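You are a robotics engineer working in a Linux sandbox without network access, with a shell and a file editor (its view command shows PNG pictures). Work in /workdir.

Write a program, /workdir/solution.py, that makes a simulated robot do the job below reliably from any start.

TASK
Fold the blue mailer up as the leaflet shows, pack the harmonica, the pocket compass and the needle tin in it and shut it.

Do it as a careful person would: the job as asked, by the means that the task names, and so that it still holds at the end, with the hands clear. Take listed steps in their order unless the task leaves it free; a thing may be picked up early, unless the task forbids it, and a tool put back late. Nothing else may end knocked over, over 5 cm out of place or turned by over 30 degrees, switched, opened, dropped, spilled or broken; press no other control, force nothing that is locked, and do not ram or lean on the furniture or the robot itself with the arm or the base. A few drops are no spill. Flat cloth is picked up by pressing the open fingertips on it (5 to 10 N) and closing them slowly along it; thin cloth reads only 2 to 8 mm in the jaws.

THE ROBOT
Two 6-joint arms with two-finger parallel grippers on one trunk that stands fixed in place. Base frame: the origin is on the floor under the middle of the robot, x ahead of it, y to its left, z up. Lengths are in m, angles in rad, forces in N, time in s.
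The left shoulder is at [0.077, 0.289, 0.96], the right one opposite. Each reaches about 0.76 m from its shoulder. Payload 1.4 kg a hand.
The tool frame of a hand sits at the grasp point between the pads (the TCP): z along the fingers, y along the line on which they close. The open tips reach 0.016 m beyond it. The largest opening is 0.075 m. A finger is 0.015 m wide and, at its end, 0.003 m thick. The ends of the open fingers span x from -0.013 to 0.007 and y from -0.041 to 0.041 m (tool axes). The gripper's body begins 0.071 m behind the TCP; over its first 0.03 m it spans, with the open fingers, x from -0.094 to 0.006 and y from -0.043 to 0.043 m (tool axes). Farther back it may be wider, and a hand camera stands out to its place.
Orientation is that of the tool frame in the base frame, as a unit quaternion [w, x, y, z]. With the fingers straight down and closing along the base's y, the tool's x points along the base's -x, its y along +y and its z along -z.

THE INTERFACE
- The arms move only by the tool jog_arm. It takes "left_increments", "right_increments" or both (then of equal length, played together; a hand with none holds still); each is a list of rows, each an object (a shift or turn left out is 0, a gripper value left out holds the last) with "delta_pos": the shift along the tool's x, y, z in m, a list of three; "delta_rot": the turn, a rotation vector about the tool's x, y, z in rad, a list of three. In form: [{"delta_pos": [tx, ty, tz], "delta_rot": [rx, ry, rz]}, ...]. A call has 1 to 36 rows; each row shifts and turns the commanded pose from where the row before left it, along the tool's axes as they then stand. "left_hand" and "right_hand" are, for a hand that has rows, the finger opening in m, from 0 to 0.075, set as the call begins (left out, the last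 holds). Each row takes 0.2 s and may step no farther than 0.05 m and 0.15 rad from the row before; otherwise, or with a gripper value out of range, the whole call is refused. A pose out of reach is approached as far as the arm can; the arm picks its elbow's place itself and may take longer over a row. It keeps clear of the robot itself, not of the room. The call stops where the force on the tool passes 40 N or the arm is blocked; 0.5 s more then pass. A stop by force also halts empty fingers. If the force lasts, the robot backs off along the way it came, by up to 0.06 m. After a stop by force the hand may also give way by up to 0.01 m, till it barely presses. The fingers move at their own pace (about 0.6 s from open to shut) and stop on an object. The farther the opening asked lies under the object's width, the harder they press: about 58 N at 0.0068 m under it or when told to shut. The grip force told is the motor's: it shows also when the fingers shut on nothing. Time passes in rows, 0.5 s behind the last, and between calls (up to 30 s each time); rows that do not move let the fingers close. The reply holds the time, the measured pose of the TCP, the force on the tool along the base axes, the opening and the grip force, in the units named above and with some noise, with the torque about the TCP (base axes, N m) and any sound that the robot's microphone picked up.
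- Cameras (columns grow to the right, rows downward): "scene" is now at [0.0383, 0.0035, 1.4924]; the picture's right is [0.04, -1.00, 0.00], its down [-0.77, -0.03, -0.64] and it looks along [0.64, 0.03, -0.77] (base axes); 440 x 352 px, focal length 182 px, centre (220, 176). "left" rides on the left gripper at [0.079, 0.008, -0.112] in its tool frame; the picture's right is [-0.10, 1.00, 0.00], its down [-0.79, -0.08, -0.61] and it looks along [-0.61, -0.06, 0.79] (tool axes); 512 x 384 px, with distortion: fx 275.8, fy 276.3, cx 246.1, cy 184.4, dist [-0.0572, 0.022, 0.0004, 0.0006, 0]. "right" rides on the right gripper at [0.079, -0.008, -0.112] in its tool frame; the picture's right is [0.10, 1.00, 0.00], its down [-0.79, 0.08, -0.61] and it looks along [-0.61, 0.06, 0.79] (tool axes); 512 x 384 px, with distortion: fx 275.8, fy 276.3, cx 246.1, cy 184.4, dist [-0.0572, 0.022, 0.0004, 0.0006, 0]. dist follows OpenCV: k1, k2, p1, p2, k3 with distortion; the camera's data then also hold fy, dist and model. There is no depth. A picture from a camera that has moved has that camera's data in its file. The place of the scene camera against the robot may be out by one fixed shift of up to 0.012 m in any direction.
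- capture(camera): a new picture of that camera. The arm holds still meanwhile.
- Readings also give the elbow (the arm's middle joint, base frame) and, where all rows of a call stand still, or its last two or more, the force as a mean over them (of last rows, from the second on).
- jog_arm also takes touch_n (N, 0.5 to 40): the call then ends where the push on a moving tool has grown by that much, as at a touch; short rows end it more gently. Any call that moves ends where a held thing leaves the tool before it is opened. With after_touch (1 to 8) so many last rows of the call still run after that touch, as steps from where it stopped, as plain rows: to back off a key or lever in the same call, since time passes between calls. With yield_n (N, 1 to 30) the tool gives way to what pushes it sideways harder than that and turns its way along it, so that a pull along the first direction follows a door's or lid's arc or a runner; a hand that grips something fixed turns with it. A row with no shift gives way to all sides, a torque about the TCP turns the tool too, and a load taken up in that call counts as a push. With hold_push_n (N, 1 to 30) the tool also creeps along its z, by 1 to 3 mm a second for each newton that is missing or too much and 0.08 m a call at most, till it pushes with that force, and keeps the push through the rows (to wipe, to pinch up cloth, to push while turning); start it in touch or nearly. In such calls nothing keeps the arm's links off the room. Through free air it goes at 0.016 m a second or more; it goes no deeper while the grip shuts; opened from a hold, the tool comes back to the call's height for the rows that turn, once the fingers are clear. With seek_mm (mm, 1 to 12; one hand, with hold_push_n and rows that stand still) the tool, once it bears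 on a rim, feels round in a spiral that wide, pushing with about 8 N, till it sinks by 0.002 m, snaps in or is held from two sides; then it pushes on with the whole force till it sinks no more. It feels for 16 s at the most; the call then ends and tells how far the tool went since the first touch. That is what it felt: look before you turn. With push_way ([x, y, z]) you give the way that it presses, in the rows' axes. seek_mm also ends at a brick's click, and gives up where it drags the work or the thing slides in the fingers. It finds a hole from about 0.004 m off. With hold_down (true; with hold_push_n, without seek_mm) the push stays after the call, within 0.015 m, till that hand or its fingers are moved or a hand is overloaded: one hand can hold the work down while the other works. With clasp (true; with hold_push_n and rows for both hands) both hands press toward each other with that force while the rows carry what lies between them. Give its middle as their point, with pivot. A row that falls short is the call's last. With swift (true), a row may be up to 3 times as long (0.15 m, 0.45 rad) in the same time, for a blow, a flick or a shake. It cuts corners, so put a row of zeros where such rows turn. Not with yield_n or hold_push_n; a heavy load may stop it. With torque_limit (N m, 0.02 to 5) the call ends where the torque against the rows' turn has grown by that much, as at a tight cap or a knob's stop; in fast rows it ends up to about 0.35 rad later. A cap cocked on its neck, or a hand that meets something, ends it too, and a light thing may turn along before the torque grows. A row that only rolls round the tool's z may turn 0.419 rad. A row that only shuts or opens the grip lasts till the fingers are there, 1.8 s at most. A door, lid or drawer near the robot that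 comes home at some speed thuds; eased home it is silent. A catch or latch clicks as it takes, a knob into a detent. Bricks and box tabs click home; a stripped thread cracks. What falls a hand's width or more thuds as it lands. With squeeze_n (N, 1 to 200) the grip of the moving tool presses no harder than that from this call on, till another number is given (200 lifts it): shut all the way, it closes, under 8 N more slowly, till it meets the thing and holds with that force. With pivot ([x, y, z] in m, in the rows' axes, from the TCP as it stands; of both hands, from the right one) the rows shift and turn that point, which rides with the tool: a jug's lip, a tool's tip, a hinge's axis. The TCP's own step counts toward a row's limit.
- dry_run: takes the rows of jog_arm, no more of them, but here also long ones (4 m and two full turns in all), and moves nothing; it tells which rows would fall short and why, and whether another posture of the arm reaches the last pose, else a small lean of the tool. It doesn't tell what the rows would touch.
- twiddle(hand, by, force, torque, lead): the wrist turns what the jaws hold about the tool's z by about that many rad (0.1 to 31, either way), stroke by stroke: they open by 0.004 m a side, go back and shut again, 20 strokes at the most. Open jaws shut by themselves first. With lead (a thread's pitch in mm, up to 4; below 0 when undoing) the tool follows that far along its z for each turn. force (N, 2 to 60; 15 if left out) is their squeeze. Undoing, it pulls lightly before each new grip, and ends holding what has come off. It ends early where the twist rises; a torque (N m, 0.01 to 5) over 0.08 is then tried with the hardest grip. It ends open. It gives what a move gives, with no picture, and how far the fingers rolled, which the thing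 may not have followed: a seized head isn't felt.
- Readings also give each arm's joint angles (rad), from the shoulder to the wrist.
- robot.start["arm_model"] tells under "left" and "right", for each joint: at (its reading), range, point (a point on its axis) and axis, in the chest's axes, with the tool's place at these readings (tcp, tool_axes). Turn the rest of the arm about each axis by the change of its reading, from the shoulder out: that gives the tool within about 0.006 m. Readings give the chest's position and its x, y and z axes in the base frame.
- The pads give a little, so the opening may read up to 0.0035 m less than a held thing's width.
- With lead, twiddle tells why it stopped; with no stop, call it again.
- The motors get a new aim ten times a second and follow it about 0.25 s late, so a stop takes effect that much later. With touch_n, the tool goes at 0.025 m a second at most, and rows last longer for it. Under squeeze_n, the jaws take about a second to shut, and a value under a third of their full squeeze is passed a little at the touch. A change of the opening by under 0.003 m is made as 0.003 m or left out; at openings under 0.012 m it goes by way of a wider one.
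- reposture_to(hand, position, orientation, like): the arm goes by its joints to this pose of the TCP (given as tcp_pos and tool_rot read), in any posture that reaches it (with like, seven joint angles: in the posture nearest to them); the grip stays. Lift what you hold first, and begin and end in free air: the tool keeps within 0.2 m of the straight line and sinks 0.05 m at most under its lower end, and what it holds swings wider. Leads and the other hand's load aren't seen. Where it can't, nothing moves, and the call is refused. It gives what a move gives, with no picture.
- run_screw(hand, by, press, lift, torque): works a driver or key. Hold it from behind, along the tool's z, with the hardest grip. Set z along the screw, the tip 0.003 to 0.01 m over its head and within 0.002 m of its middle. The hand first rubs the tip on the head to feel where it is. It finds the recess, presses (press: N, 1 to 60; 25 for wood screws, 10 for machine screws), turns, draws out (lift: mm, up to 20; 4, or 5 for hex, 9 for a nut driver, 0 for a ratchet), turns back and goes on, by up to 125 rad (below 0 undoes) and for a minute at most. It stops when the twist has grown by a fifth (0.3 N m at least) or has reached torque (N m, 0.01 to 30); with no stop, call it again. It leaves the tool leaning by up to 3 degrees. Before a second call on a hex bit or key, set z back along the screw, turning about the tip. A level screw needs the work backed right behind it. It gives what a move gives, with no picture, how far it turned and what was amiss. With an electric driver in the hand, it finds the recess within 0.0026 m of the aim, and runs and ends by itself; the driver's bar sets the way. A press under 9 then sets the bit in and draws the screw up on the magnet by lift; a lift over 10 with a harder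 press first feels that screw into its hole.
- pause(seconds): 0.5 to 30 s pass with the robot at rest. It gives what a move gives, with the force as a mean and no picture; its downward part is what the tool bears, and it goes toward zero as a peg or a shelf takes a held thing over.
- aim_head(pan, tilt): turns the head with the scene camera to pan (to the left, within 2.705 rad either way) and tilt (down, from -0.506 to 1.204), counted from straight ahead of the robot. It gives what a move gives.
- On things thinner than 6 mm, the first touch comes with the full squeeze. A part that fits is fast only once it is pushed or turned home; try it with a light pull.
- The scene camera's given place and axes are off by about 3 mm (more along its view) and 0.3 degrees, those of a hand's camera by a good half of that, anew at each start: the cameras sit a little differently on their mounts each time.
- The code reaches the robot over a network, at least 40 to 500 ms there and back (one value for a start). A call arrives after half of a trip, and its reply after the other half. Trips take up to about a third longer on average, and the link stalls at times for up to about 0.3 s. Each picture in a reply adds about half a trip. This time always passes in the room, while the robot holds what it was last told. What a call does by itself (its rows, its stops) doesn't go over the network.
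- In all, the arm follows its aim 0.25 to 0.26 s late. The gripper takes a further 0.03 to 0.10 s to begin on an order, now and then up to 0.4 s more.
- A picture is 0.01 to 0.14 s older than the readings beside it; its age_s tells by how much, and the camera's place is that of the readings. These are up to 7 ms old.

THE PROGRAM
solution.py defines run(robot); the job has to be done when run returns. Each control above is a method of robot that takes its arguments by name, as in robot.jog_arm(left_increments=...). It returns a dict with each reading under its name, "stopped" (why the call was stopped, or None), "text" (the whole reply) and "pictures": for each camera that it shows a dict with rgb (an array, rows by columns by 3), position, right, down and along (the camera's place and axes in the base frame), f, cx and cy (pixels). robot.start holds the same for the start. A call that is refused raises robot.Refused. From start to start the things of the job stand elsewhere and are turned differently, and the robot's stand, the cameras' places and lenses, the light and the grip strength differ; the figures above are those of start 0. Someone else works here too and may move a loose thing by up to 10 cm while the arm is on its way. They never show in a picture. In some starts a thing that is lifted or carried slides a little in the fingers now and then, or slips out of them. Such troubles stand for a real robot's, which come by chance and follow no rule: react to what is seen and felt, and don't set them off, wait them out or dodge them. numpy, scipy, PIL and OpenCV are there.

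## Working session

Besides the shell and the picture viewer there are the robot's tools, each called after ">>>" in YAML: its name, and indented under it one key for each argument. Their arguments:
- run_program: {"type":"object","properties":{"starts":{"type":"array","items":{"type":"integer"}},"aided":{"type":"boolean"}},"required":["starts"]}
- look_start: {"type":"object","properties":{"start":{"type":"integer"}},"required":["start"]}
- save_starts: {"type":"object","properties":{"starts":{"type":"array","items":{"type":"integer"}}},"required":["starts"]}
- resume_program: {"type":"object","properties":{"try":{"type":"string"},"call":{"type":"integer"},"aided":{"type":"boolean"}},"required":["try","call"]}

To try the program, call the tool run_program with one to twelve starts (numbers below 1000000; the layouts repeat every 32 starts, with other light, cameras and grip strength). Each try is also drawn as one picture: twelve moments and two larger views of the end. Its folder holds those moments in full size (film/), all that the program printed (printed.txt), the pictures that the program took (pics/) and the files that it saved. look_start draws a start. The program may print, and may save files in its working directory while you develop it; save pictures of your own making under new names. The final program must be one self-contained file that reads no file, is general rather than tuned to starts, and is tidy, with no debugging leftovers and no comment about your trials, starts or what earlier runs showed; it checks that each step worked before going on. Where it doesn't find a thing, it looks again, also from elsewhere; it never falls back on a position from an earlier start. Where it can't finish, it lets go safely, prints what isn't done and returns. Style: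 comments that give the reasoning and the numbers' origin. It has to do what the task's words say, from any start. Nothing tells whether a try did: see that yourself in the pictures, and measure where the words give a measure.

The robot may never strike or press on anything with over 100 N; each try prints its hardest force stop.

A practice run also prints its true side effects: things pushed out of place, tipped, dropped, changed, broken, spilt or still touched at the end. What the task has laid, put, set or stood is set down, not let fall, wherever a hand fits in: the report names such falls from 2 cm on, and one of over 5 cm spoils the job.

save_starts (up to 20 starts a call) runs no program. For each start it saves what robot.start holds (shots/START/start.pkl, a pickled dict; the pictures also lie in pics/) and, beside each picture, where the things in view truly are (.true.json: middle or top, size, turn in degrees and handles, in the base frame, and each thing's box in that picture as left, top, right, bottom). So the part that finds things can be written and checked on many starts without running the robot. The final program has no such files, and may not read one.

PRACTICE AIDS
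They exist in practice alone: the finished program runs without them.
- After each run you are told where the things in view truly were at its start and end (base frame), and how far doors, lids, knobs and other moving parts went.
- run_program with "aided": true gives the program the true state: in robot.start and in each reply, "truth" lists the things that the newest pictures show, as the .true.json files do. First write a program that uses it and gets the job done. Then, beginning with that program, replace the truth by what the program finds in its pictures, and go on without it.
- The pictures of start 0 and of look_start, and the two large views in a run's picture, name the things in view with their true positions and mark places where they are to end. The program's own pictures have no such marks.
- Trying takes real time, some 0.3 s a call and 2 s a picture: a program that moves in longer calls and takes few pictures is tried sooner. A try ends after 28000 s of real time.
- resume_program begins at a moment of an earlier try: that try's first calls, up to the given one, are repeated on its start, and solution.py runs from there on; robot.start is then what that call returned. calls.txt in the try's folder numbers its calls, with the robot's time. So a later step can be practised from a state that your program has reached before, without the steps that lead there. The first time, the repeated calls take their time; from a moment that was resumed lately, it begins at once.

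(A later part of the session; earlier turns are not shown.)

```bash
PLATE = 0.153, 0.93   # x and z of the upper front edge of the plate that the arms stand on
WIDE_OPEN = 0.075
FULL_SQUEEZE = 200    # lifts the limit on the grip


class Finger:
    """A point of a hand (mm, tool axes) that pushes card along stations: (point, orientation, push, ways of lagging).
    It keeps the further push that was needed along each of these ways, between the least and the most given for it."""

    def __init__(self, arm, tip, most, least=None):
        self.arm, self.tip, self.most = arm, tip, np.array(most, float)
        self.least = -self.most if least is None else np.array(least, float)
        self.extra = np.zeros(len(most))

    def way(self, stations):
        way = Way(self.arm, self.tip)
        for point, rot, push, ways in stations:
            push = six(push) + self.extra @ [six(w) for w in ways]
            way.to(point + FLEX * push[:3], rot, push=push)
        return way

    def make_up(self, ways):
        wanted = self.extra + 0.8 * self.arm.lacking(*ways)
        if ((wanted < self.least) | (wanted > self.most)).any():   # a push that can't grow mustn't be counted on
            wanted = self.extra + 0.8 * np.array([self.arm.lacking(way)[0] for way in ways])
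        self.extra = np.clip(wanted, self.least, self.most)


class Worker:
    """The robot at the table: what it knows of the scene, how it looks, and how it gets about."""
    # Poses (x, y, z, yaw, pitch, lean) of the left hand, mirrored for the right, for a blank around x = 0.47.
    # They turn each joint over the range that the folding uses, so that the calibration holds there.
    CALIBRATION = ((0.32, 0.14, 0.93, -35, 0, 0), (0.26, 0.05, 0.88, -15, 10, 0), (0.30, 0.0, 0.90, 0, 20, 25),
                   (0.42, 0.16, 0.90, -80, 10, 0), (0.46, 0.14, 0.90, -100, 0, -15), (0.40, 0.14, 0.84, -90, 45, 0),
                   (0.36, 0.20, 0.84, -60, 25, 0), (0.36, 0.0, 0.84, 0, 10, 45), (0.30, -0.05, 0.95, 20, 10, 30))
    # Views (x, y, z, yaw, pitch) from high up that together show the left half of the table.
    OVERVIEW = ((0.27, 0.30, 1.0, 12, -8), (0.42, 0.22, 1.0, -10, 12), (0.38, 0.32, 0.98, 18, 3))

    def __init__(self, robot):
        self.robot = robot
        self.body = Body(robot)
        self.left, self.right = self.arms = self.body.arms
        self.eyes = {None: Camera(robot.start, 'scene')}
        self.eyes.update({arm: Camera(robot.start, arm.hand, arm) for arm in self.arms})
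        self.box = self.table = None
        self.things = things_to_pack()
        self.fast = set()   # creases that the folded sides hold

    def obstacles(self, but=None, lowest=0.0):
        """A tree of points on all that is known to stand higher than lowest; the origin keeps it from being empty."""
        clouds = [thing.cloud() for thing in self.things if thing.pos is not None and thing is not but]
        clouds += ([self.table.cloud] if self.table else []) + ([self.box.cloud()] if self.box else [])
        return cKDTree(np.vstack([np.zeros((1, 3))] + [cloud[cloud[:, 2] > TABLE + lowest] for cloud in clouds]))

    @staticmethod
    def gaps(tree, balls):
        """How far balls are from these obstacles, and from the plate that the arms stand on."""
        plate = np.linalg.norm(np.maximum(balls[..., [0, 2]] - PLATE, 0), axis=-1)
        return np.minimum(tree.query(balls[..., :3], distance_upper_bound=0.09)[0], plate) - balls[..., 3]

    def travel(self, arm, pos, rot, tip=(0, 0, 0), opening=None):
        """Take a hand through free air to a pose. Where the direct way passes close by something, try detours
        that back out from the start and come in to the goal from above, from the side or from the robot."""
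        tree, other, way = self.obstacles(), self.body.other(arm).balls(), Way(arm, tip)
        goal = arm.posture(pos, rot, way.tip)
        widest = max(arm.gap, opening or 0)
        ends, random = [(q, *arm.pose(q)) for q in (way.q, goal)], np.random.default_rng(0)

        def judge(shifts):
            """Whether the way by these shifts from its two ends is blocked, its cost, the shifts and its postures."""
            postures = [arm.chain.solve(at + shift, axes, q, 0.05, rounds=6)[0]
                        for (q, at, axes), shift in zip(ends, shifts) if shift.any()] + [goal]
            balls = np.array([arm.balls(q, widest) for q in [way.q] + arm.between([way.q, *postures])])
            gaps = np.minimum(self.gaps(tree, balls), balls[..., 2] - balls[..., 3] - TABLE + 0.008)
            gaps = np.minimum(gaps.min(1), [room_between(b, other) - 0.008 for b in balls])
            # 30 mm are wanted, as the hand trails its aim; near the ends, only as much as can be won there.
            won = 0.006 * np.arange(len(gaps))
            lack = np.maximum(np.minimum(0.03, np.minimum(gaps[0] + won, gaps[-1] + won[::-1])) - gaps, 0)
            blocked = ((gaps <= 0.004) & (lack >= 0.004)).any()
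            return blocked, lack.max() + 0.1 * lack.sum() + 1e-4 * len(gaps), shifts, postures

        def detour(axes, most):
            ways = [-axes[:, 2], UP, (0, arm.side, 0), (-1, 0, 0)]
            return unit(random.random(4) ** 3 @ ways) * random.uniform(0.03, most) * (random.random() < 0.8)

        best = judge(np.zeros((2, 3)))
        for attempt in range(300):
            if not best[0] and best[1] < 0.007 + 2e-4 * attempt:   # the longer it takes, the less is asked
                break
            if attempt > 10 and attempt % 2:
                shifts = best[2] + random.normal(0, 0.03, (2, 3))
            else:
                shifts = np.array([detour(axes, min(0.3, 0.13 + 0.003 * attempt)) for _, _, axes in ends])
            best = min(best, judge(shifts), key=lambda judged: judged[:2])
        else:
            raise Trouble('the %s hand finds no free way' % arm.hand)
        self.body.follow(way.through(best[3]), openings=None if opening is None else {arm: opening})

    def aside(self, *arms):
        """Out of the head's view of the table's middle, with the hand's camera turned to it."""
        for arm in arms:
            pos = np.array([0.30, 0.33 * arm.side, 0.97])
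            if np.linalg.norm(arm.pose(arm.q_aim)[0] - pos) > 0.005:
                self.travel(arm, pos, rot_z(-20 * arm.side) @ DOWN)

    def steer(self, finger, stations, chunk=2, astray=np.inf):
        """Take a finger along stations, making up for its lag after every few. Returns False once it is astray."""
        for first in range(0, len(stations), chunk):
            part = stations[first:first + chunk]
            self.body.follow(finger.way(part))
            if np.linalg.norm(finger.arm.lag()[:3]) > astray:
                return False
            finger.make_up(part[-1][3])
        return True

    def ease(self, arm):
        """Stop pushing, where the hand now is."""
        self.body.follow(Way(arm, arm.tip / MM).by(-arm.lag()[:3], push=np.zeros(6), rows=2))

    def let_go(self, arm, opening=0.03, back=0.06):
        """Open the fingers and draw back along them."""
        self.ease(arm)
        self.body.rest(arm, rows=2, opening=opening, squeeze_n=FULL_SQUEEZE)
        way = Way(arm)
        self.body.follow(way.by(-back * way.rot[:, 2], speed=0.015))

    def hand(self, arm, lean=0.0, pitch=0.0):
        """A hand's orientation, square to the mailer: its wrist leans to its own side and pitches toward the robot."""
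        return rot_z((self.box.yaw + 45) % 90 - 45) @ rot_x(-lean * arm.side) @ rot_y(-pitch) @ DOWN

    @staticmethod
    def bearing(arm, point):
        """Direction (degrees) and distance of a point from the arm's foot."""
        away = point[:2] - arm.chain.point[0, :2]
        return np.arctan2(away[1], away[0]) / DEG, np.linalg.norm(away)

    def outreach(self, arm, point):
        """Fingers down with the camera toward the arm's foot, pitched as far as the arm's model needs to get there."""
        yaw, distance = self.bearing(arm, point)
        return rot_z(yaw) @ rot_y(-np.interp(distance, (0.40, 0.63, 0.72), (5, 42, 60))) @ DOWN

    def look(self, arm=None):
        camera = self.eyes[arm]
        return View(camera, self.robot.capture(camera=camera.name)['pictures'][camera.name], self.arms)

    def look_from(self, arm, pos, rot):
        self.travel(arm, np.array(pos), rot, opening=WIDE_OPEN)
        self.body.settle(arm, within=3 * MM, rounds=1)
        return self.look(arm)

    def look_over(self, arm):
        views = [self.look_from(arm, (x, y * arm.side, z), rot_z(yaw * arm.side) @ rot_y(-pitch) @ DOWN)
                 for x, y, z, yaw, pitch in self.OVERVIEW]
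        self.aside(arm)
        return views

    def find_blank(self):
        """Look for the flat blank with the head, straight ahead and then to either side. Returns the view."""
        self.aside(*self.arms)
        for pan in (0.0, 0.35, -0.35):
            self.robot.aim_head(pan=pan, tilt=1.05)
            view = self.look()
            box, share = search_flat(view, (0.43, 0.6 * pan), 0.3, np.arange(-180, 180, 4))
            if share >= 0.6:
                self.box = refine(box, [view], doubts_of(0.02, 5), box, (8, 6, 4), slack=0)
                return view
        raise Trouble('no flat blue blank is in sight')

    def survey(self):
        """Find the flat blank and calibrate the arms and the cameras on its outline. Returns the hands' views."""
        for camera in self.eyes.values():
            camera.error = np.zeros(6)
        for arm in self.arms:
            arm.correct(np.zeros(12))
        views, high = [self.find_blank()], []
        toward = (self.box.point((45, 0, 0)) - (0.47, 0, TABLE)) / 2
        for arm in self.arms:
            for x, y, z, yaw, pitch, lean in self.CALIBRATION:
                pos = np.array([x, y * arm.side, z]) + toward
                rot = rot_x(-lean * arm.side) @ rot_z(yaw * arm.side) @ rot_y(-pitch) @ DOWN
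                if arm.reaches(pos, rot):
                    views.append(self.look_from(arm, pos, rot))
                    align(views[-1], self.box)
            high += self.look_over(arm)
        box = calibrate(self.box, views)
        for view in high:   # these show too little of the blank to be aligned by themselves
            view.place()
            mark_edges(view, box, 6)
        self.box = calibrate(box, views + high)
        # A sound fit misses the marks by a few tenths of a pixel; it is worse if the blank was moved meanwhile.
        if np.median(np.abs(np.concatenate([view.miss for view in views[1:]]))) > 0.8:
            raise Trouble('the pictures of the blank do not agree')
        for arm in self.arms:
            tie_fingertips([view for view in views if view.camera.arm is arm])
        for view in views + high:
            view.place()
        return views[1:] + high

    def measure(self, loose=(), doubt=24, shift=5 * MM):
        """Fit the mailer anew to pictures by all three cameras. Loose creases may be far from where they are
        expected, other bent ones a few degrees. Where much wood shows in the mailer's place, search farther."""
        views, prior = [self.look(arm) for arm in self.eyes], self.box
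        flat = {name for name in CREASES if prior.point(PANELS[name].outline, name)[:, 2].max() < TABLE + 0.001}
        creases = {name: 6 if prior.folds[name] > 10 else 3 for name in set(CREASES) - self.fast - flat}
        doubts = doubts_of(shift, shift / (2.5 * MM), {**creases, **dict.fromkeys(loose, doubt)})
        self.box = refine(scan(prior, views, doubts), views, doubts, prior)
        wood, covered = sum(view.misfit(self.box) for view in views)
        if wood > (0.2 if FRONT in self.fast else 0.1) * covered and shift < 0.05:   # packed things look like wood
            self.box = prior
            self.measure(loose, doubt, shift=0.05)
E
grep -n "measure(" old/dev10/[n-q]_*.py | grep -v "None, \*self.arms"; grep -h "calibration" runs/084_*/notes.txt
```

```text
91    calibration: median miss 0.08 px, 3816 marks
85    calibration: median miss 0.07 px, 3723 marks
81    calibration: median miss 0.08 px, 3668 marks
88    calibration: median miss 0.06 px, 3579 marks
90    calibration: median miss 0.07 px, 3795 marks
92    calibration: median miss 0.06 px, 3859 marks
87    calibration: median miss 0.12 px, 3506 marks
83    calibration: median miss 0.07 px, 3710 marks
82    calibration: median miss 0.09 px, 3423 marks
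95    calibration: median miss 0.08 px, 3863 marks
91    calibration: median miss 0.06 px, 3989 marks
89    calibration: median miss 0.06 px, 3764 marks
```

```bash
cd /workdir; ls dev old | head -60; wc -l dev/*; cat mk.sh; cat lib.py
```

```text
dev:
a_base.py
b_arm.py
c_box.py
d_see.py
e1.py
e2.py
e3.py
e4.py
e5.py
f_room.py
log.py
m_work.py
n_pack.py
o_place.py
p_fold.py
q_job.py
x_util.py

old:
dev1
dev10
dev2
dev3
dev4
dev5
dev6
dev7
dev8
dev9
e
   155 dev/a_base.py
   279 dev/b_arm.py
   128 dev/c_box.py
   354 dev/d_see.py
    12 dev/e1.py
    10 dev/e2.py
     6 dev/e3.py
    13 dev/e4.py
    23 dev/e5.py
   175 dev/f_room.py
    77 dev/log.py
   216 dev/m_work.py
   226 dev/n_pack.py
   110 dev/o_place.py
   414 dev/p_fold.py
   191 dev/q_job.py
    94 dev/x_util.py
  2483 total
#!/bin/bash
# usage: mk.sh experiment [state files]
cd /workdir; e=$1; shift
(cat dev/[a-w]_*.py dev/x_util.py dev/$e.py; echo "RESUME = ["; for f in "$@"; do echo "'$(cat $f)',"; done; echo "]"; cat dev/log.py) > solution.py; python3 -m py_compile solution.py
for f in "$@"; do echo "resume $(dirname $f) call $(cut -d' ' -f1 $f)"; done
import glob
_src=''.join(open(f).read() for f in sorted(glob.glob('/workdir/dev/[a-w]_*.py')))+open('/workdir/dev/x_util.py').read()+open('/workdir/dev/log.py').read()
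exec(compile(_src,'lib','exec'))
```

```bash
cd /workdir; cat dev/a_base.py dev/b_arm.py
```

```text
"""Fold the blue roll-end mailer as the leaflet shows, pack three things in it and shut it.

The order is the leaflet's: back and front wall up, the four ears in, each side rolled over its ears until its tab
clicks into the floor, the things in, the lid's wings and tuck flap bent, the lid shut. Three facts shape the work:

- The hands truly lie millimetres and degrees from where they are read. The flat blank has a known outline, so it
  first serves as a pattern to calibrate the joints and the cameras.
- The joints are soft and have friction, and the force reading is too rough for card. So each command is the aim, plus
  a lead that crosses the friction, plus the deflection that gives the wanted push.
- Folded card springs back. Each crease is bent well beyond its right angle, held there, and then measured by fitting
  a hinged model of the blank to the pictures.

The base frame and the joints are in m and rad. The mailer's drawing and points of the tool are in mm; folds, yaws,
leans and pitches are in degrees.
"""
import contextlib
import copy
import functools
import re

import cv2
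import numpy as np
from scipy.ndimage import map_coordinates
from scipy.spatial import cKDTree
from scipy.spatial.transform import Rotation

MM = 0.001
DEG = np.pi / 180
UP = np.array([0.0, 0.0, 1.0])
DOWN = np.diag([-1.0, 1.0, -1.0])   # fingers down, the hand's camera toward the robot
TABLE = 0.74                        # height of the table's top


class Trouble(Exception):
    """A step has failed."""


# ======================================================================================================== geometry

def turn(axis, angle):
    """Rotation matrix about a unit axis (Rodrigues)."""
    x, y, z = axis
    k = np.array([[0, -z, y], [z, 0, -x], [-y, x, 0]])
    return np.eye(3) + np.sin(angle) * k + (1 - np.cos(angle)) * k @ k


def rot_x(deg):
    return turn((1, 0, 0), deg * DEG)


def rot_y(deg):
    return turn((0, 1, 0), deg * DEG)


def rot_z(deg):
    return turn((0, 0, 1), deg * DEG)


def rot_of(vec):
    angle = np.linalg.norm(vec)
    return turn(vec / angle, angle) if angle > 1e-12 else np.eye(3)


def vec_of(rot):
    if np.trace(rot) > 2.9999:   # OpenCV rounds very small turns to none
        return np.array([rot[2, 1] - rot[1, 2], rot[0, 2] - rot[2, 0], rot[1, 0] - rot[0, 1]]) / 2
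    return cv2.Rodrigues(np.ascontiguousarray(rot))[0].ravel()


def rot_of_quat(q):
    return Rotation.from_quat([q[1], q[2], q[3], q[0]]).as_matrix()


def unit(v):
    v = np.asarray(v, float)
    return v / np.linalg.norm(v, axis=-1, keepdims=True)


def six(v):
    """A shift or a force, filled up with a zero turn or torque where it has none."""
    return np.r_[v, np.zeros(6 - len(v))]


def wrap(deg):
    return (deg + 180) % 360 - 180


def cross(a, b):
    """As np.cross, which is slow on small arrays."""
    return a[..., [1, 2, 0]] * b[..., [2, 0, 1]] - a[..., [2, 0, 1]] * b[..., [1, 2, 0]]


# ======================================================================================================== the arms

class Chain:
    """Kinematics of one arm from robot.start['arm_model']."""
    MOVING = [0, 1, 3, 4, 5, 6]   # the third of the seven listed joints has no range

    def __init__(self, start, hand):
        model = start['arm_model'][hand]
        chest = np.array(start['chest position'])
        self.at = np.array(model['at'])[self.MOVING]
        self.low, self.high = np.array(model['range'])[self.MOVING].T
        self.point = np.array(model['point'])[self.MOVING] + chest
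        self.axis = unit(np.array(model['axis'])[self.MOVING])
        self.tcp = np.array(model['tcp']) + chest
        self.rot = Rotation.from_matrix(np.array(model['tool_axes']).T).as_matrix()

    def corrected(self, error):
        """The same arm with its joints' zeros off by error[:6], its foot shifted by [6:9] and tilted by [9:]."""
        twin, tilt, foot = copy.copy(self), rot_of(error[9:]), self.point[0]
        twin.at = self.at - error[:6]
        twin.point, twin.tcp = ((p - foot) @ tilt.T + foot + error[6:9] for p in (self.point, self.tcp))
        twin.axis, twin.rot = self.axis @ tilt.T, tilt @ self.rot
        return twin

    def links(self, q):
        """The tool's place and axes, and each joint's point and axis."""
        rot, shift, points, axes = np.eye(3), np.zeros(3), [], []
        for point, axis, angle in zip(self.point, self.axis, q - self.at):
            points.append(rot @ point + shift)
            axes.append(rot @ axis)
            step = turn(axis, angle)
            shift = shift + rot @ (point - step @ point)
            rot = rot @ step
        return rot @ self.tcp + shift, rot @ self.rot, np.array(points), np.array(axes)

    def pose(self, q):
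        return self.links(q)[:2]

    def jacobian(self, q, tip=np.zeros(3)):
        """How a point of the tool shifts, and the tool turns, with each joint."""
        pos, rot, points, axes = self.links(q)
        return np.vstack([cross(axes, pos + rot @ tip - points).T, axes.T])

    def solve(self, pos, rot, q, margin=0.0, rounds=30):
        """Joint angles for a pose, from q on, and the miss in m. A turn counts 0.2 m a rad, the hand's length."""
        for _ in range(rounds):
            p, r, points, axes = self.links(q)
            miss = np.r_[pos - p, 0.2 * vec_of(rot @ r.T)]
            if np.linalg.norm(miss) < 5e-5:
                break
            jac = np.vstack([cross(axes, p - points).T, 0.2 * axes.T])
            step = np.linalg.solve(jac.T @ jac + 5e-5 * np.eye(6), jac.T @ miss)
            step *= min(1.0, 0.5 / np.abs(step).max())
            q = np.clip(q + step, self.low + margin, self.high - margin)
        return q, np.linalg.norm(miss)

    def posture(self, pos, rot, margin=0.0):
        """As solve, but from scratch: elbow up, and the arm turned toward where the model's wrist has to be."""
        wrist = pos + rot @ np.array([-0.044, 0.0, -0.166]) - self.point[0]
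        q = np.array([np.arctan2(wrist[1], wrist[0]) * self.axis[0, 2], 0.6, 1.7, 0.7, np.pi / 2, 0.0])
        _, r, _, axes = self.links(q)
        q[5] = np.clip(vec_of(rot @ r.T) @ axes[5], self.low[5], self.high[5])
        return self.solve(pos, rot, q, margin)


@functools.lru_cache(64)
def hand_balls(opening, side):
    """The hand as balls (x, y, z, radius in m, tool axes): fingers, slide, motors, and the camera on its rod.
    The sizes are those of the robot's description, filled in from what each hand's camera shows of the other."""
    finger = ((1, 11, 3), (-2, 2, 5), (-12, -6, 4), (-2, -12, 7), (-24, -17, 6), (-4, -28, 9), (-20, -32, 9),
              (-38, -33, 8), (-5, -48, 11), (-28, -50, 11), (-50, -50, 11), (-70, -54, 11), (-85, -58, 10))
    balls, half = [], opening / MM / 2
    for y in (-1, 1):
        balls += [(x, y * (half + r * 0.9), z, r) for x, z, r in finger]
        balls += [(-4, y * (half + 19), -59, 9)] + [(x, 32 * y, -76, 15) for x in (-16, -44, -72)]
    balls += [(-12, 0, -76, 16), (-76, 0, -76, 16)] + [(-44, 0, z, 32) for z in (-95, -125, -155, -185)]
    balls += [(x, 6 * side, -122, 8) for x in (0, 20, 40, 60)] + [(89, 9 * side, -125, 23)]
    return np.array(balls) * MM


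def room_between(a, b):
    return (np.linalg.norm(a[:, None, :3] - b[None, :, :3], axis=2) - a[:, None, 3] - b[None, :, 3]).min()


NO_LOAD = np.zeros((0, 4))


class Arm:
    """One arm: where it is (q), where it should be (q_aim), and what it is told so that it gets there (q_told)."""
    # From how the joints' readings trail their commands: under a load (N m / rad), in free air, and on reversing.
    STIFFNESS = np.array([80.0, 80.0, 80.0, 10.0, 10.0, 10.0])
    FRICTION = np.array([0.25, 1.25, 0.7, 0.6, 0.6, 0.55]) * DEG
    PLAY = np.array([0.13, 0.05, 0.0, 0.02, 0.05, 0.08]) * DEG

    def __init__(self, start, hand):
        self.hand = hand
        self.side = 1 if hand == 'left' else -1
        self.nominal = Chain(start, hand)
        self.correct(np.zeros(12))
        self.q_told = np.array(start[hand + '_joint angles'])[Chain.MOVING]
        self.read(start)
        self.band = np.array([-self.FRICTION, self.FRICTION])   # the lead at which each joint slides, either way
        self.opening = self.gap
        self.load = NO_LOAD                                     # what the hand carries, as balls in tool axes
        self.anchor()
        self.relax()

    def correct(self, error):
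        self.error, self.chain = error, self.nominal.corrected(error)

    def angles(self, pos, rot, near):
        """The links' angles from a pose as read: each trails its motor by the gear's play."""
        q = self.nominal.solve(pos, rot, near, rounds=4)[0]
        return q - self.PLAY * np.tanh((self.q_told - q) / (0.1 * DEG))

    def read(self, reply):
        self.read_pos = np.array(reply[self.hand + '_tcp_pos'])
        self.read_rot = rot_of_quat(reply[self.hand + '_tool_rot'])
        self.q = self.angles(self.read_pos, self.read_rot, np.array(reply[self.hand + '_joint angles'])[Chain.MOVING])
        self.gap = reply[self.hand + '_finger_gap']

    def anchor(self):
        """At the start and after a stop, the commanded pose is the measured one."""
        self.told = self.read_pos.copy(), self.read_rot.copy()
        self.q_told = self.q.copy()

    def relax(self):
        """Aim at where the arm is, and push no more."""
        self.q_aim = self.q.copy()
        self.lead = np.zeros(6)
        self.push = np.zeros(6)
        self.tip = np.zeros(3)

    def pose(self, q=None, tip=np.zeros(3)):
        pos, rot = self.chain.pose(self.q if q is None else q)
        return pos + rot @ tip, rot

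    def lag(self):
        """Shift and turn that would take the working point from where it is to where it is aimed."""
        (pos, rot), (aim_pos, aim_rot) = self.pose(tip=self.tip), self.pose(self.q_aim, self.tip)
        return np.r_[aim_pos - pos, vec_of(aim_rot @ rot.T)]

    def lacking(self, *ways):
        """The further push along these ways (unit shifts or turns) that would make up the lag along them."""
        ways = np.array([six(way) for way in ways])
        jac = ways @ self.chain.jacobian(self.q, self.tip)
        return np.linalg.solve(jac / self.STIFFNESS @ jac.T, ways @ self.lag())

    def balls(self, q=None, opening=None, loaded=True):
        """The hand, wrist and forearm as balls in the base frame."""
        pos, rot, points, _ = self.chain.links(self.q_aim if q is None else q)
        hand = hand_balls(self.opening if opening is None else opening, self.side)
        hand = np.vstack([hand, self.load if loaded else NO_LOAD])
        hand[:, :3] = hand[:, :3] @ rot.T + pos
        links = [np.r_[points[4], 0.036], np.r_[points[3], 0.042]]
        links += [np.r_[points[3] + s * (points[2] - points[3]), 0.045] for s in (0.25, 0.5)]
        return np.vstack([hand, links])

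    def posture(self, pos, rot, tip=np.zeros(3), near=None):
        """Joint readings that put a point of the tool at a true pose."""
        tcp = pos - rot @ tip
        q, miss = self.chain.posture(tcp, rot) if near is None else self.chain.solve(tcp, rot, near)
        if miss > 2 * MM:
            raise Trouble('the %s hand cannot reach %s' % (self.hand, np.round(pos, 3)))
        return q

    def reaches(self, pos, rot, tip=(0, 0, 0)):
        """The posture for a pose, in a list; the list is empty where that is within 3 degrees of a joint's limit."""
        q, miss = self.chain.posture(pos - rot @ np.array(tip) * MM, rot, margin=3 * DEG)
        return [q] if miss < MM else []

    def between(self, postures):
        """Postures from one to the next, a row apart (well under a row's 0.05 m and 0.15 rad)."""
        path = []
        for a, b in zip(postures, postures[1:]):
            speeds = np.array([self.chain.jacobian(a + s * (b - a)) @ (b - a) for s in (0, 0.5, 1)])
            rows = (np.linalg.norm(speeds.reshape(3, 2, 3), axis=2) / (0.03, 0.11)).max()
            path += list(np.linspace(a, b, int(rows) + 2)[1:])
        return path

    def cross_friction(self, within):
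        """Give each joint that keeps the hand from its aim the lead at which it slides. One that has stuck with
        that lead already needs more."""
        miss, behind = self.q_aim - self.q, self.wanted() - self.q
        lever = np.linalg.norm(self.chain.jacobian(self.q, self.tip)[:3], axis=0) + 0.03
        for j in np.nonzero(np.abs(miss) * lever > 0.4 * within)[0]:
            way = int(miss[j] > 0)
            if (behind[j] - self.band[way, j]) * miss[j] > 0:
                self.band[way, j] = behind[j]
            self.lead[j] = self.band[way, j]

    def learn(self, before):
        """A joint that has just slid in free air rests at the edge of its friction: note how far that lags."""
        moved, lag = self.q - before, self.wanted() - self.q
        for j in np.nonzero(np.abs(moved) > 0.12 * DEG)[0]:
            self.band[int(moved[j] > 0), j] = lag[j]
        half = np.clip((self.band[1] - self.band[0]) / 2, 0.5 * self.FRICTION, 2 * self.FRICTION)
        self.band = self.band.mean(0) + np.array([-half, half])

    def wanted(self):
        """The angles to command: the aim, the lead, and what the joints give way under the push."""
        torque = self.chain.jacobian(self.q_aim, self.tip).T @ self.push
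        return np.clip(self.q_aim + self.lead + torque / self.STIFFNESS, self.chain.low + 0.01, self.chain.high - 0.01)

    def row(self):
        """The next row for jog_arm, cut to its limits of 0.05 m and 0.15 rad."""
        self.q_told = self.wanted()
        pos, rot = self.nominal.pose(self.q_told)
        old_pos, old_rot = self.told
        shift, spin = old_rot.T @ (pos - old_pos), vec_of(old_rot.T @ rot)
        part = min(1.0, 0.049 / max(np.linalg.norm(shift), 1e-9), 0.148 / max(np.linalg.norm(spin), 1e-9))
        shift, spin = shift * part, spin * part
        self.told = old_pos + old_rot @ shift, old_rot @ rot_of(spin)
        return {'delta_pos': shift.tolist(), 'delta_rot': spin.tolist()}

    def step(self, q, push, tip):
        """Aim at the next posture. The lead swings over to the side to which a joint now moves."""
        self.lead = np.clip(self.lead + 6 * (q - self.q_aim), *self.band)
        self.q_aim, self.push, self.tip = q, push, tip
        return self.row()


class Way:
    """A path for a point of the tool (mm, tool axes), with the push (N, N m) that it is to exert on the way.
    Speeds are in m a row."""

    def __init__(self, arm, tip=(0, 0, 0)):
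        self.arm, self.tip = arm, np.array(tip) * MM
        self.q, self.push = arm.q_aim, arm.push
        self.pos, self.rot = arm.pose(self.q, self.tip)
        self.steps = []

    def to(self, pos=None, rot=None, push=None, speed=0.03, rows=1):
        """Straight on to a pose and a push, in at least so many rows."""
        pos = self.pos if pos is None else np.asarray(pos, float)
        rot = self.rot if rot is None else rot
        push = self.push if push is None else six(push)
        shift, spin = pos - self.pos, vec_of(self.rot.T @ rot)
        rows = int(np.ceil(max(rows, np.linalg.norm(shift) / speed, np.linalg.norm(spin) / min(0.11, 10 * speed))))
        for s in np.arange(1, rows + 1) / rows:
            self.q = self.arm.posture(self.pos + s * shift, self.rot @ rot_of(s * spin), self.tip, self.q)
            self.steps.append((self.q, self.push + s * (push - self.push), self.tip))
        self.pos, self.rot, self.push = pos, rot, push
        return self

    def by(self, shift, **more):
        return self.to(self.pos + shift, **more)

    def stay(self, rows):
        self.steps += [(self.q, self.push, self.tip)] * rows
        return self

    def through(self, postures):
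        """Through free air by the joints, which can't run into a joint's limit on the way."""
        self.push = np.zeros(6)
        self.steps += [(q, self.push, self.tip) for q in self.arm.between([self.q, *postures])]
        self.q = postures[-1]
        self.pos, self.rot = self.arm.pose(self.q, self.tip)
        return self


class Body:
    """Both arms; all moves go to the robot through here."""
    ROWS = 36   # the most that jog_arm takes in a call

    def __init__(self, robot):
        self.robot = robot
        self.left, self.right = self.arms = Arm(robot.start, 'left'), Arm(robot.start, 'right')
        self.heard = ''

    def other(self, arm):
        return self.right if arm is self.left else self.left

    def send(self, rows, openings=None, **options):
        """One call of jog_arm. Returns why it was stopped, or None."""
        args = {arm.hand + '_increments': its_rows for arm, its_rows in rows.items()}
        for arm, opening in (openings or {}).items():
            args[arm.hand + '_hand'] = arm.opening = float(opening)
        reply = self.robot.jog_arm(**args, **options)
        for arm in self.arms:
            arm.read(reply)
        self.heard += ' '.join(re.findall(r'heard: .*', reply['text']))
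        if 'out of reach' in reply['text']:
            for arm in rows:
                self.reset(arm, reply)
            raise Trouble('an arm could not follow its path')
        if reply['stopped']:
            for arm in self.arms:
                arm.anchor()
        return reply['stopped']

    def reset(self, arm, reply):
        """After a row has fallen short, the commanded pose is unknown: set it to the measured one."""
        with contextlib.suppress(self.robot.Refused):
            self.robot.reposture_to(hand=arm.hand, position=reply[arm.hand + '_tcp_pos'],
                                    orientation=reply[arm.hand + '_tool_rot'], like=reply[arm.hand + '_joint angles'])
        arm.anchor()

    def follow(self, *ways, openings=None, **options):
        """Play the ways together. One stop may be a mere jolt in the force reading: both arms then take up their
        aims again. A second one means that something is in the way."""
        count, first, jolts = max(len(way.steps) for way in ways), 0, 0
        while first < count:
            rows = {way.arm: [] for way in ways}
            for i in range(first, min(first + self.ROWS, count)):
                for way in ways:
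                    rows[way.arm].append(way.arm.step(*way.steps[min(i, len(way.steps) - 1)]))
                if room_between(self.left.balls(), self.right.balls()) < 0:
                    raise Trouble('the hands would meet')
            stopped = self.send(rows, openings, **options)
            if not stopped:
                first, openings = first + self.ROWS, None
                continue
            # Card that shifts between the jaws is told as lost, too; that only counts for a thing that is carried.
            jolts += 1 if 'held thing' not in stopped else 2 if any(len(way.arm.load) for way in ways) else 0.3
            if jolts > 1:
                for arm in self.arms:
                    arm.relax()
                raise Trouble(stopped)
            row = re.search(r'row (\d+)', stopped)
            first = min(count - 1, first + max(0, int(row.group(1)) - 2 if row else 0))
            for way in ways:
                way.arm.q_aim, way.arm.push, way.arm.tip = way.steps[min(first, len(way.steps) - 1)]
            self.send({arm: [arm.row() for _ in range(5)] for arm in self.arms})

    def rest(self, *arms, rows=1, opening=None, **options):
        ways = [Way(arm, arm.tip / MM).stay(rows) for arm in arms]
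        self.follow(*ways, openings=None if opening is None else dict.fromkeys(arms, opening), **options)

    def settle(self, *arms, within, rounds=4):
        """In free air: nudge each joint across its friction until the hand is where it was aimed."""
        self.rest(*arms)
        for _ in range(rounds):
            before = {arm: arm.q for arm in arms
                      if np.linalg.norm(arm.lag()[:3]) >= within or np.linalg.norm(arm.lag()[3:]) >= 1.2 * DEG}
            if not before:
                break
            for arm in before:
                arm.cross_friction(within)
            self.rest(*before, rows=2)
            for arm, q in before.items():
                arm.learn(q)
```

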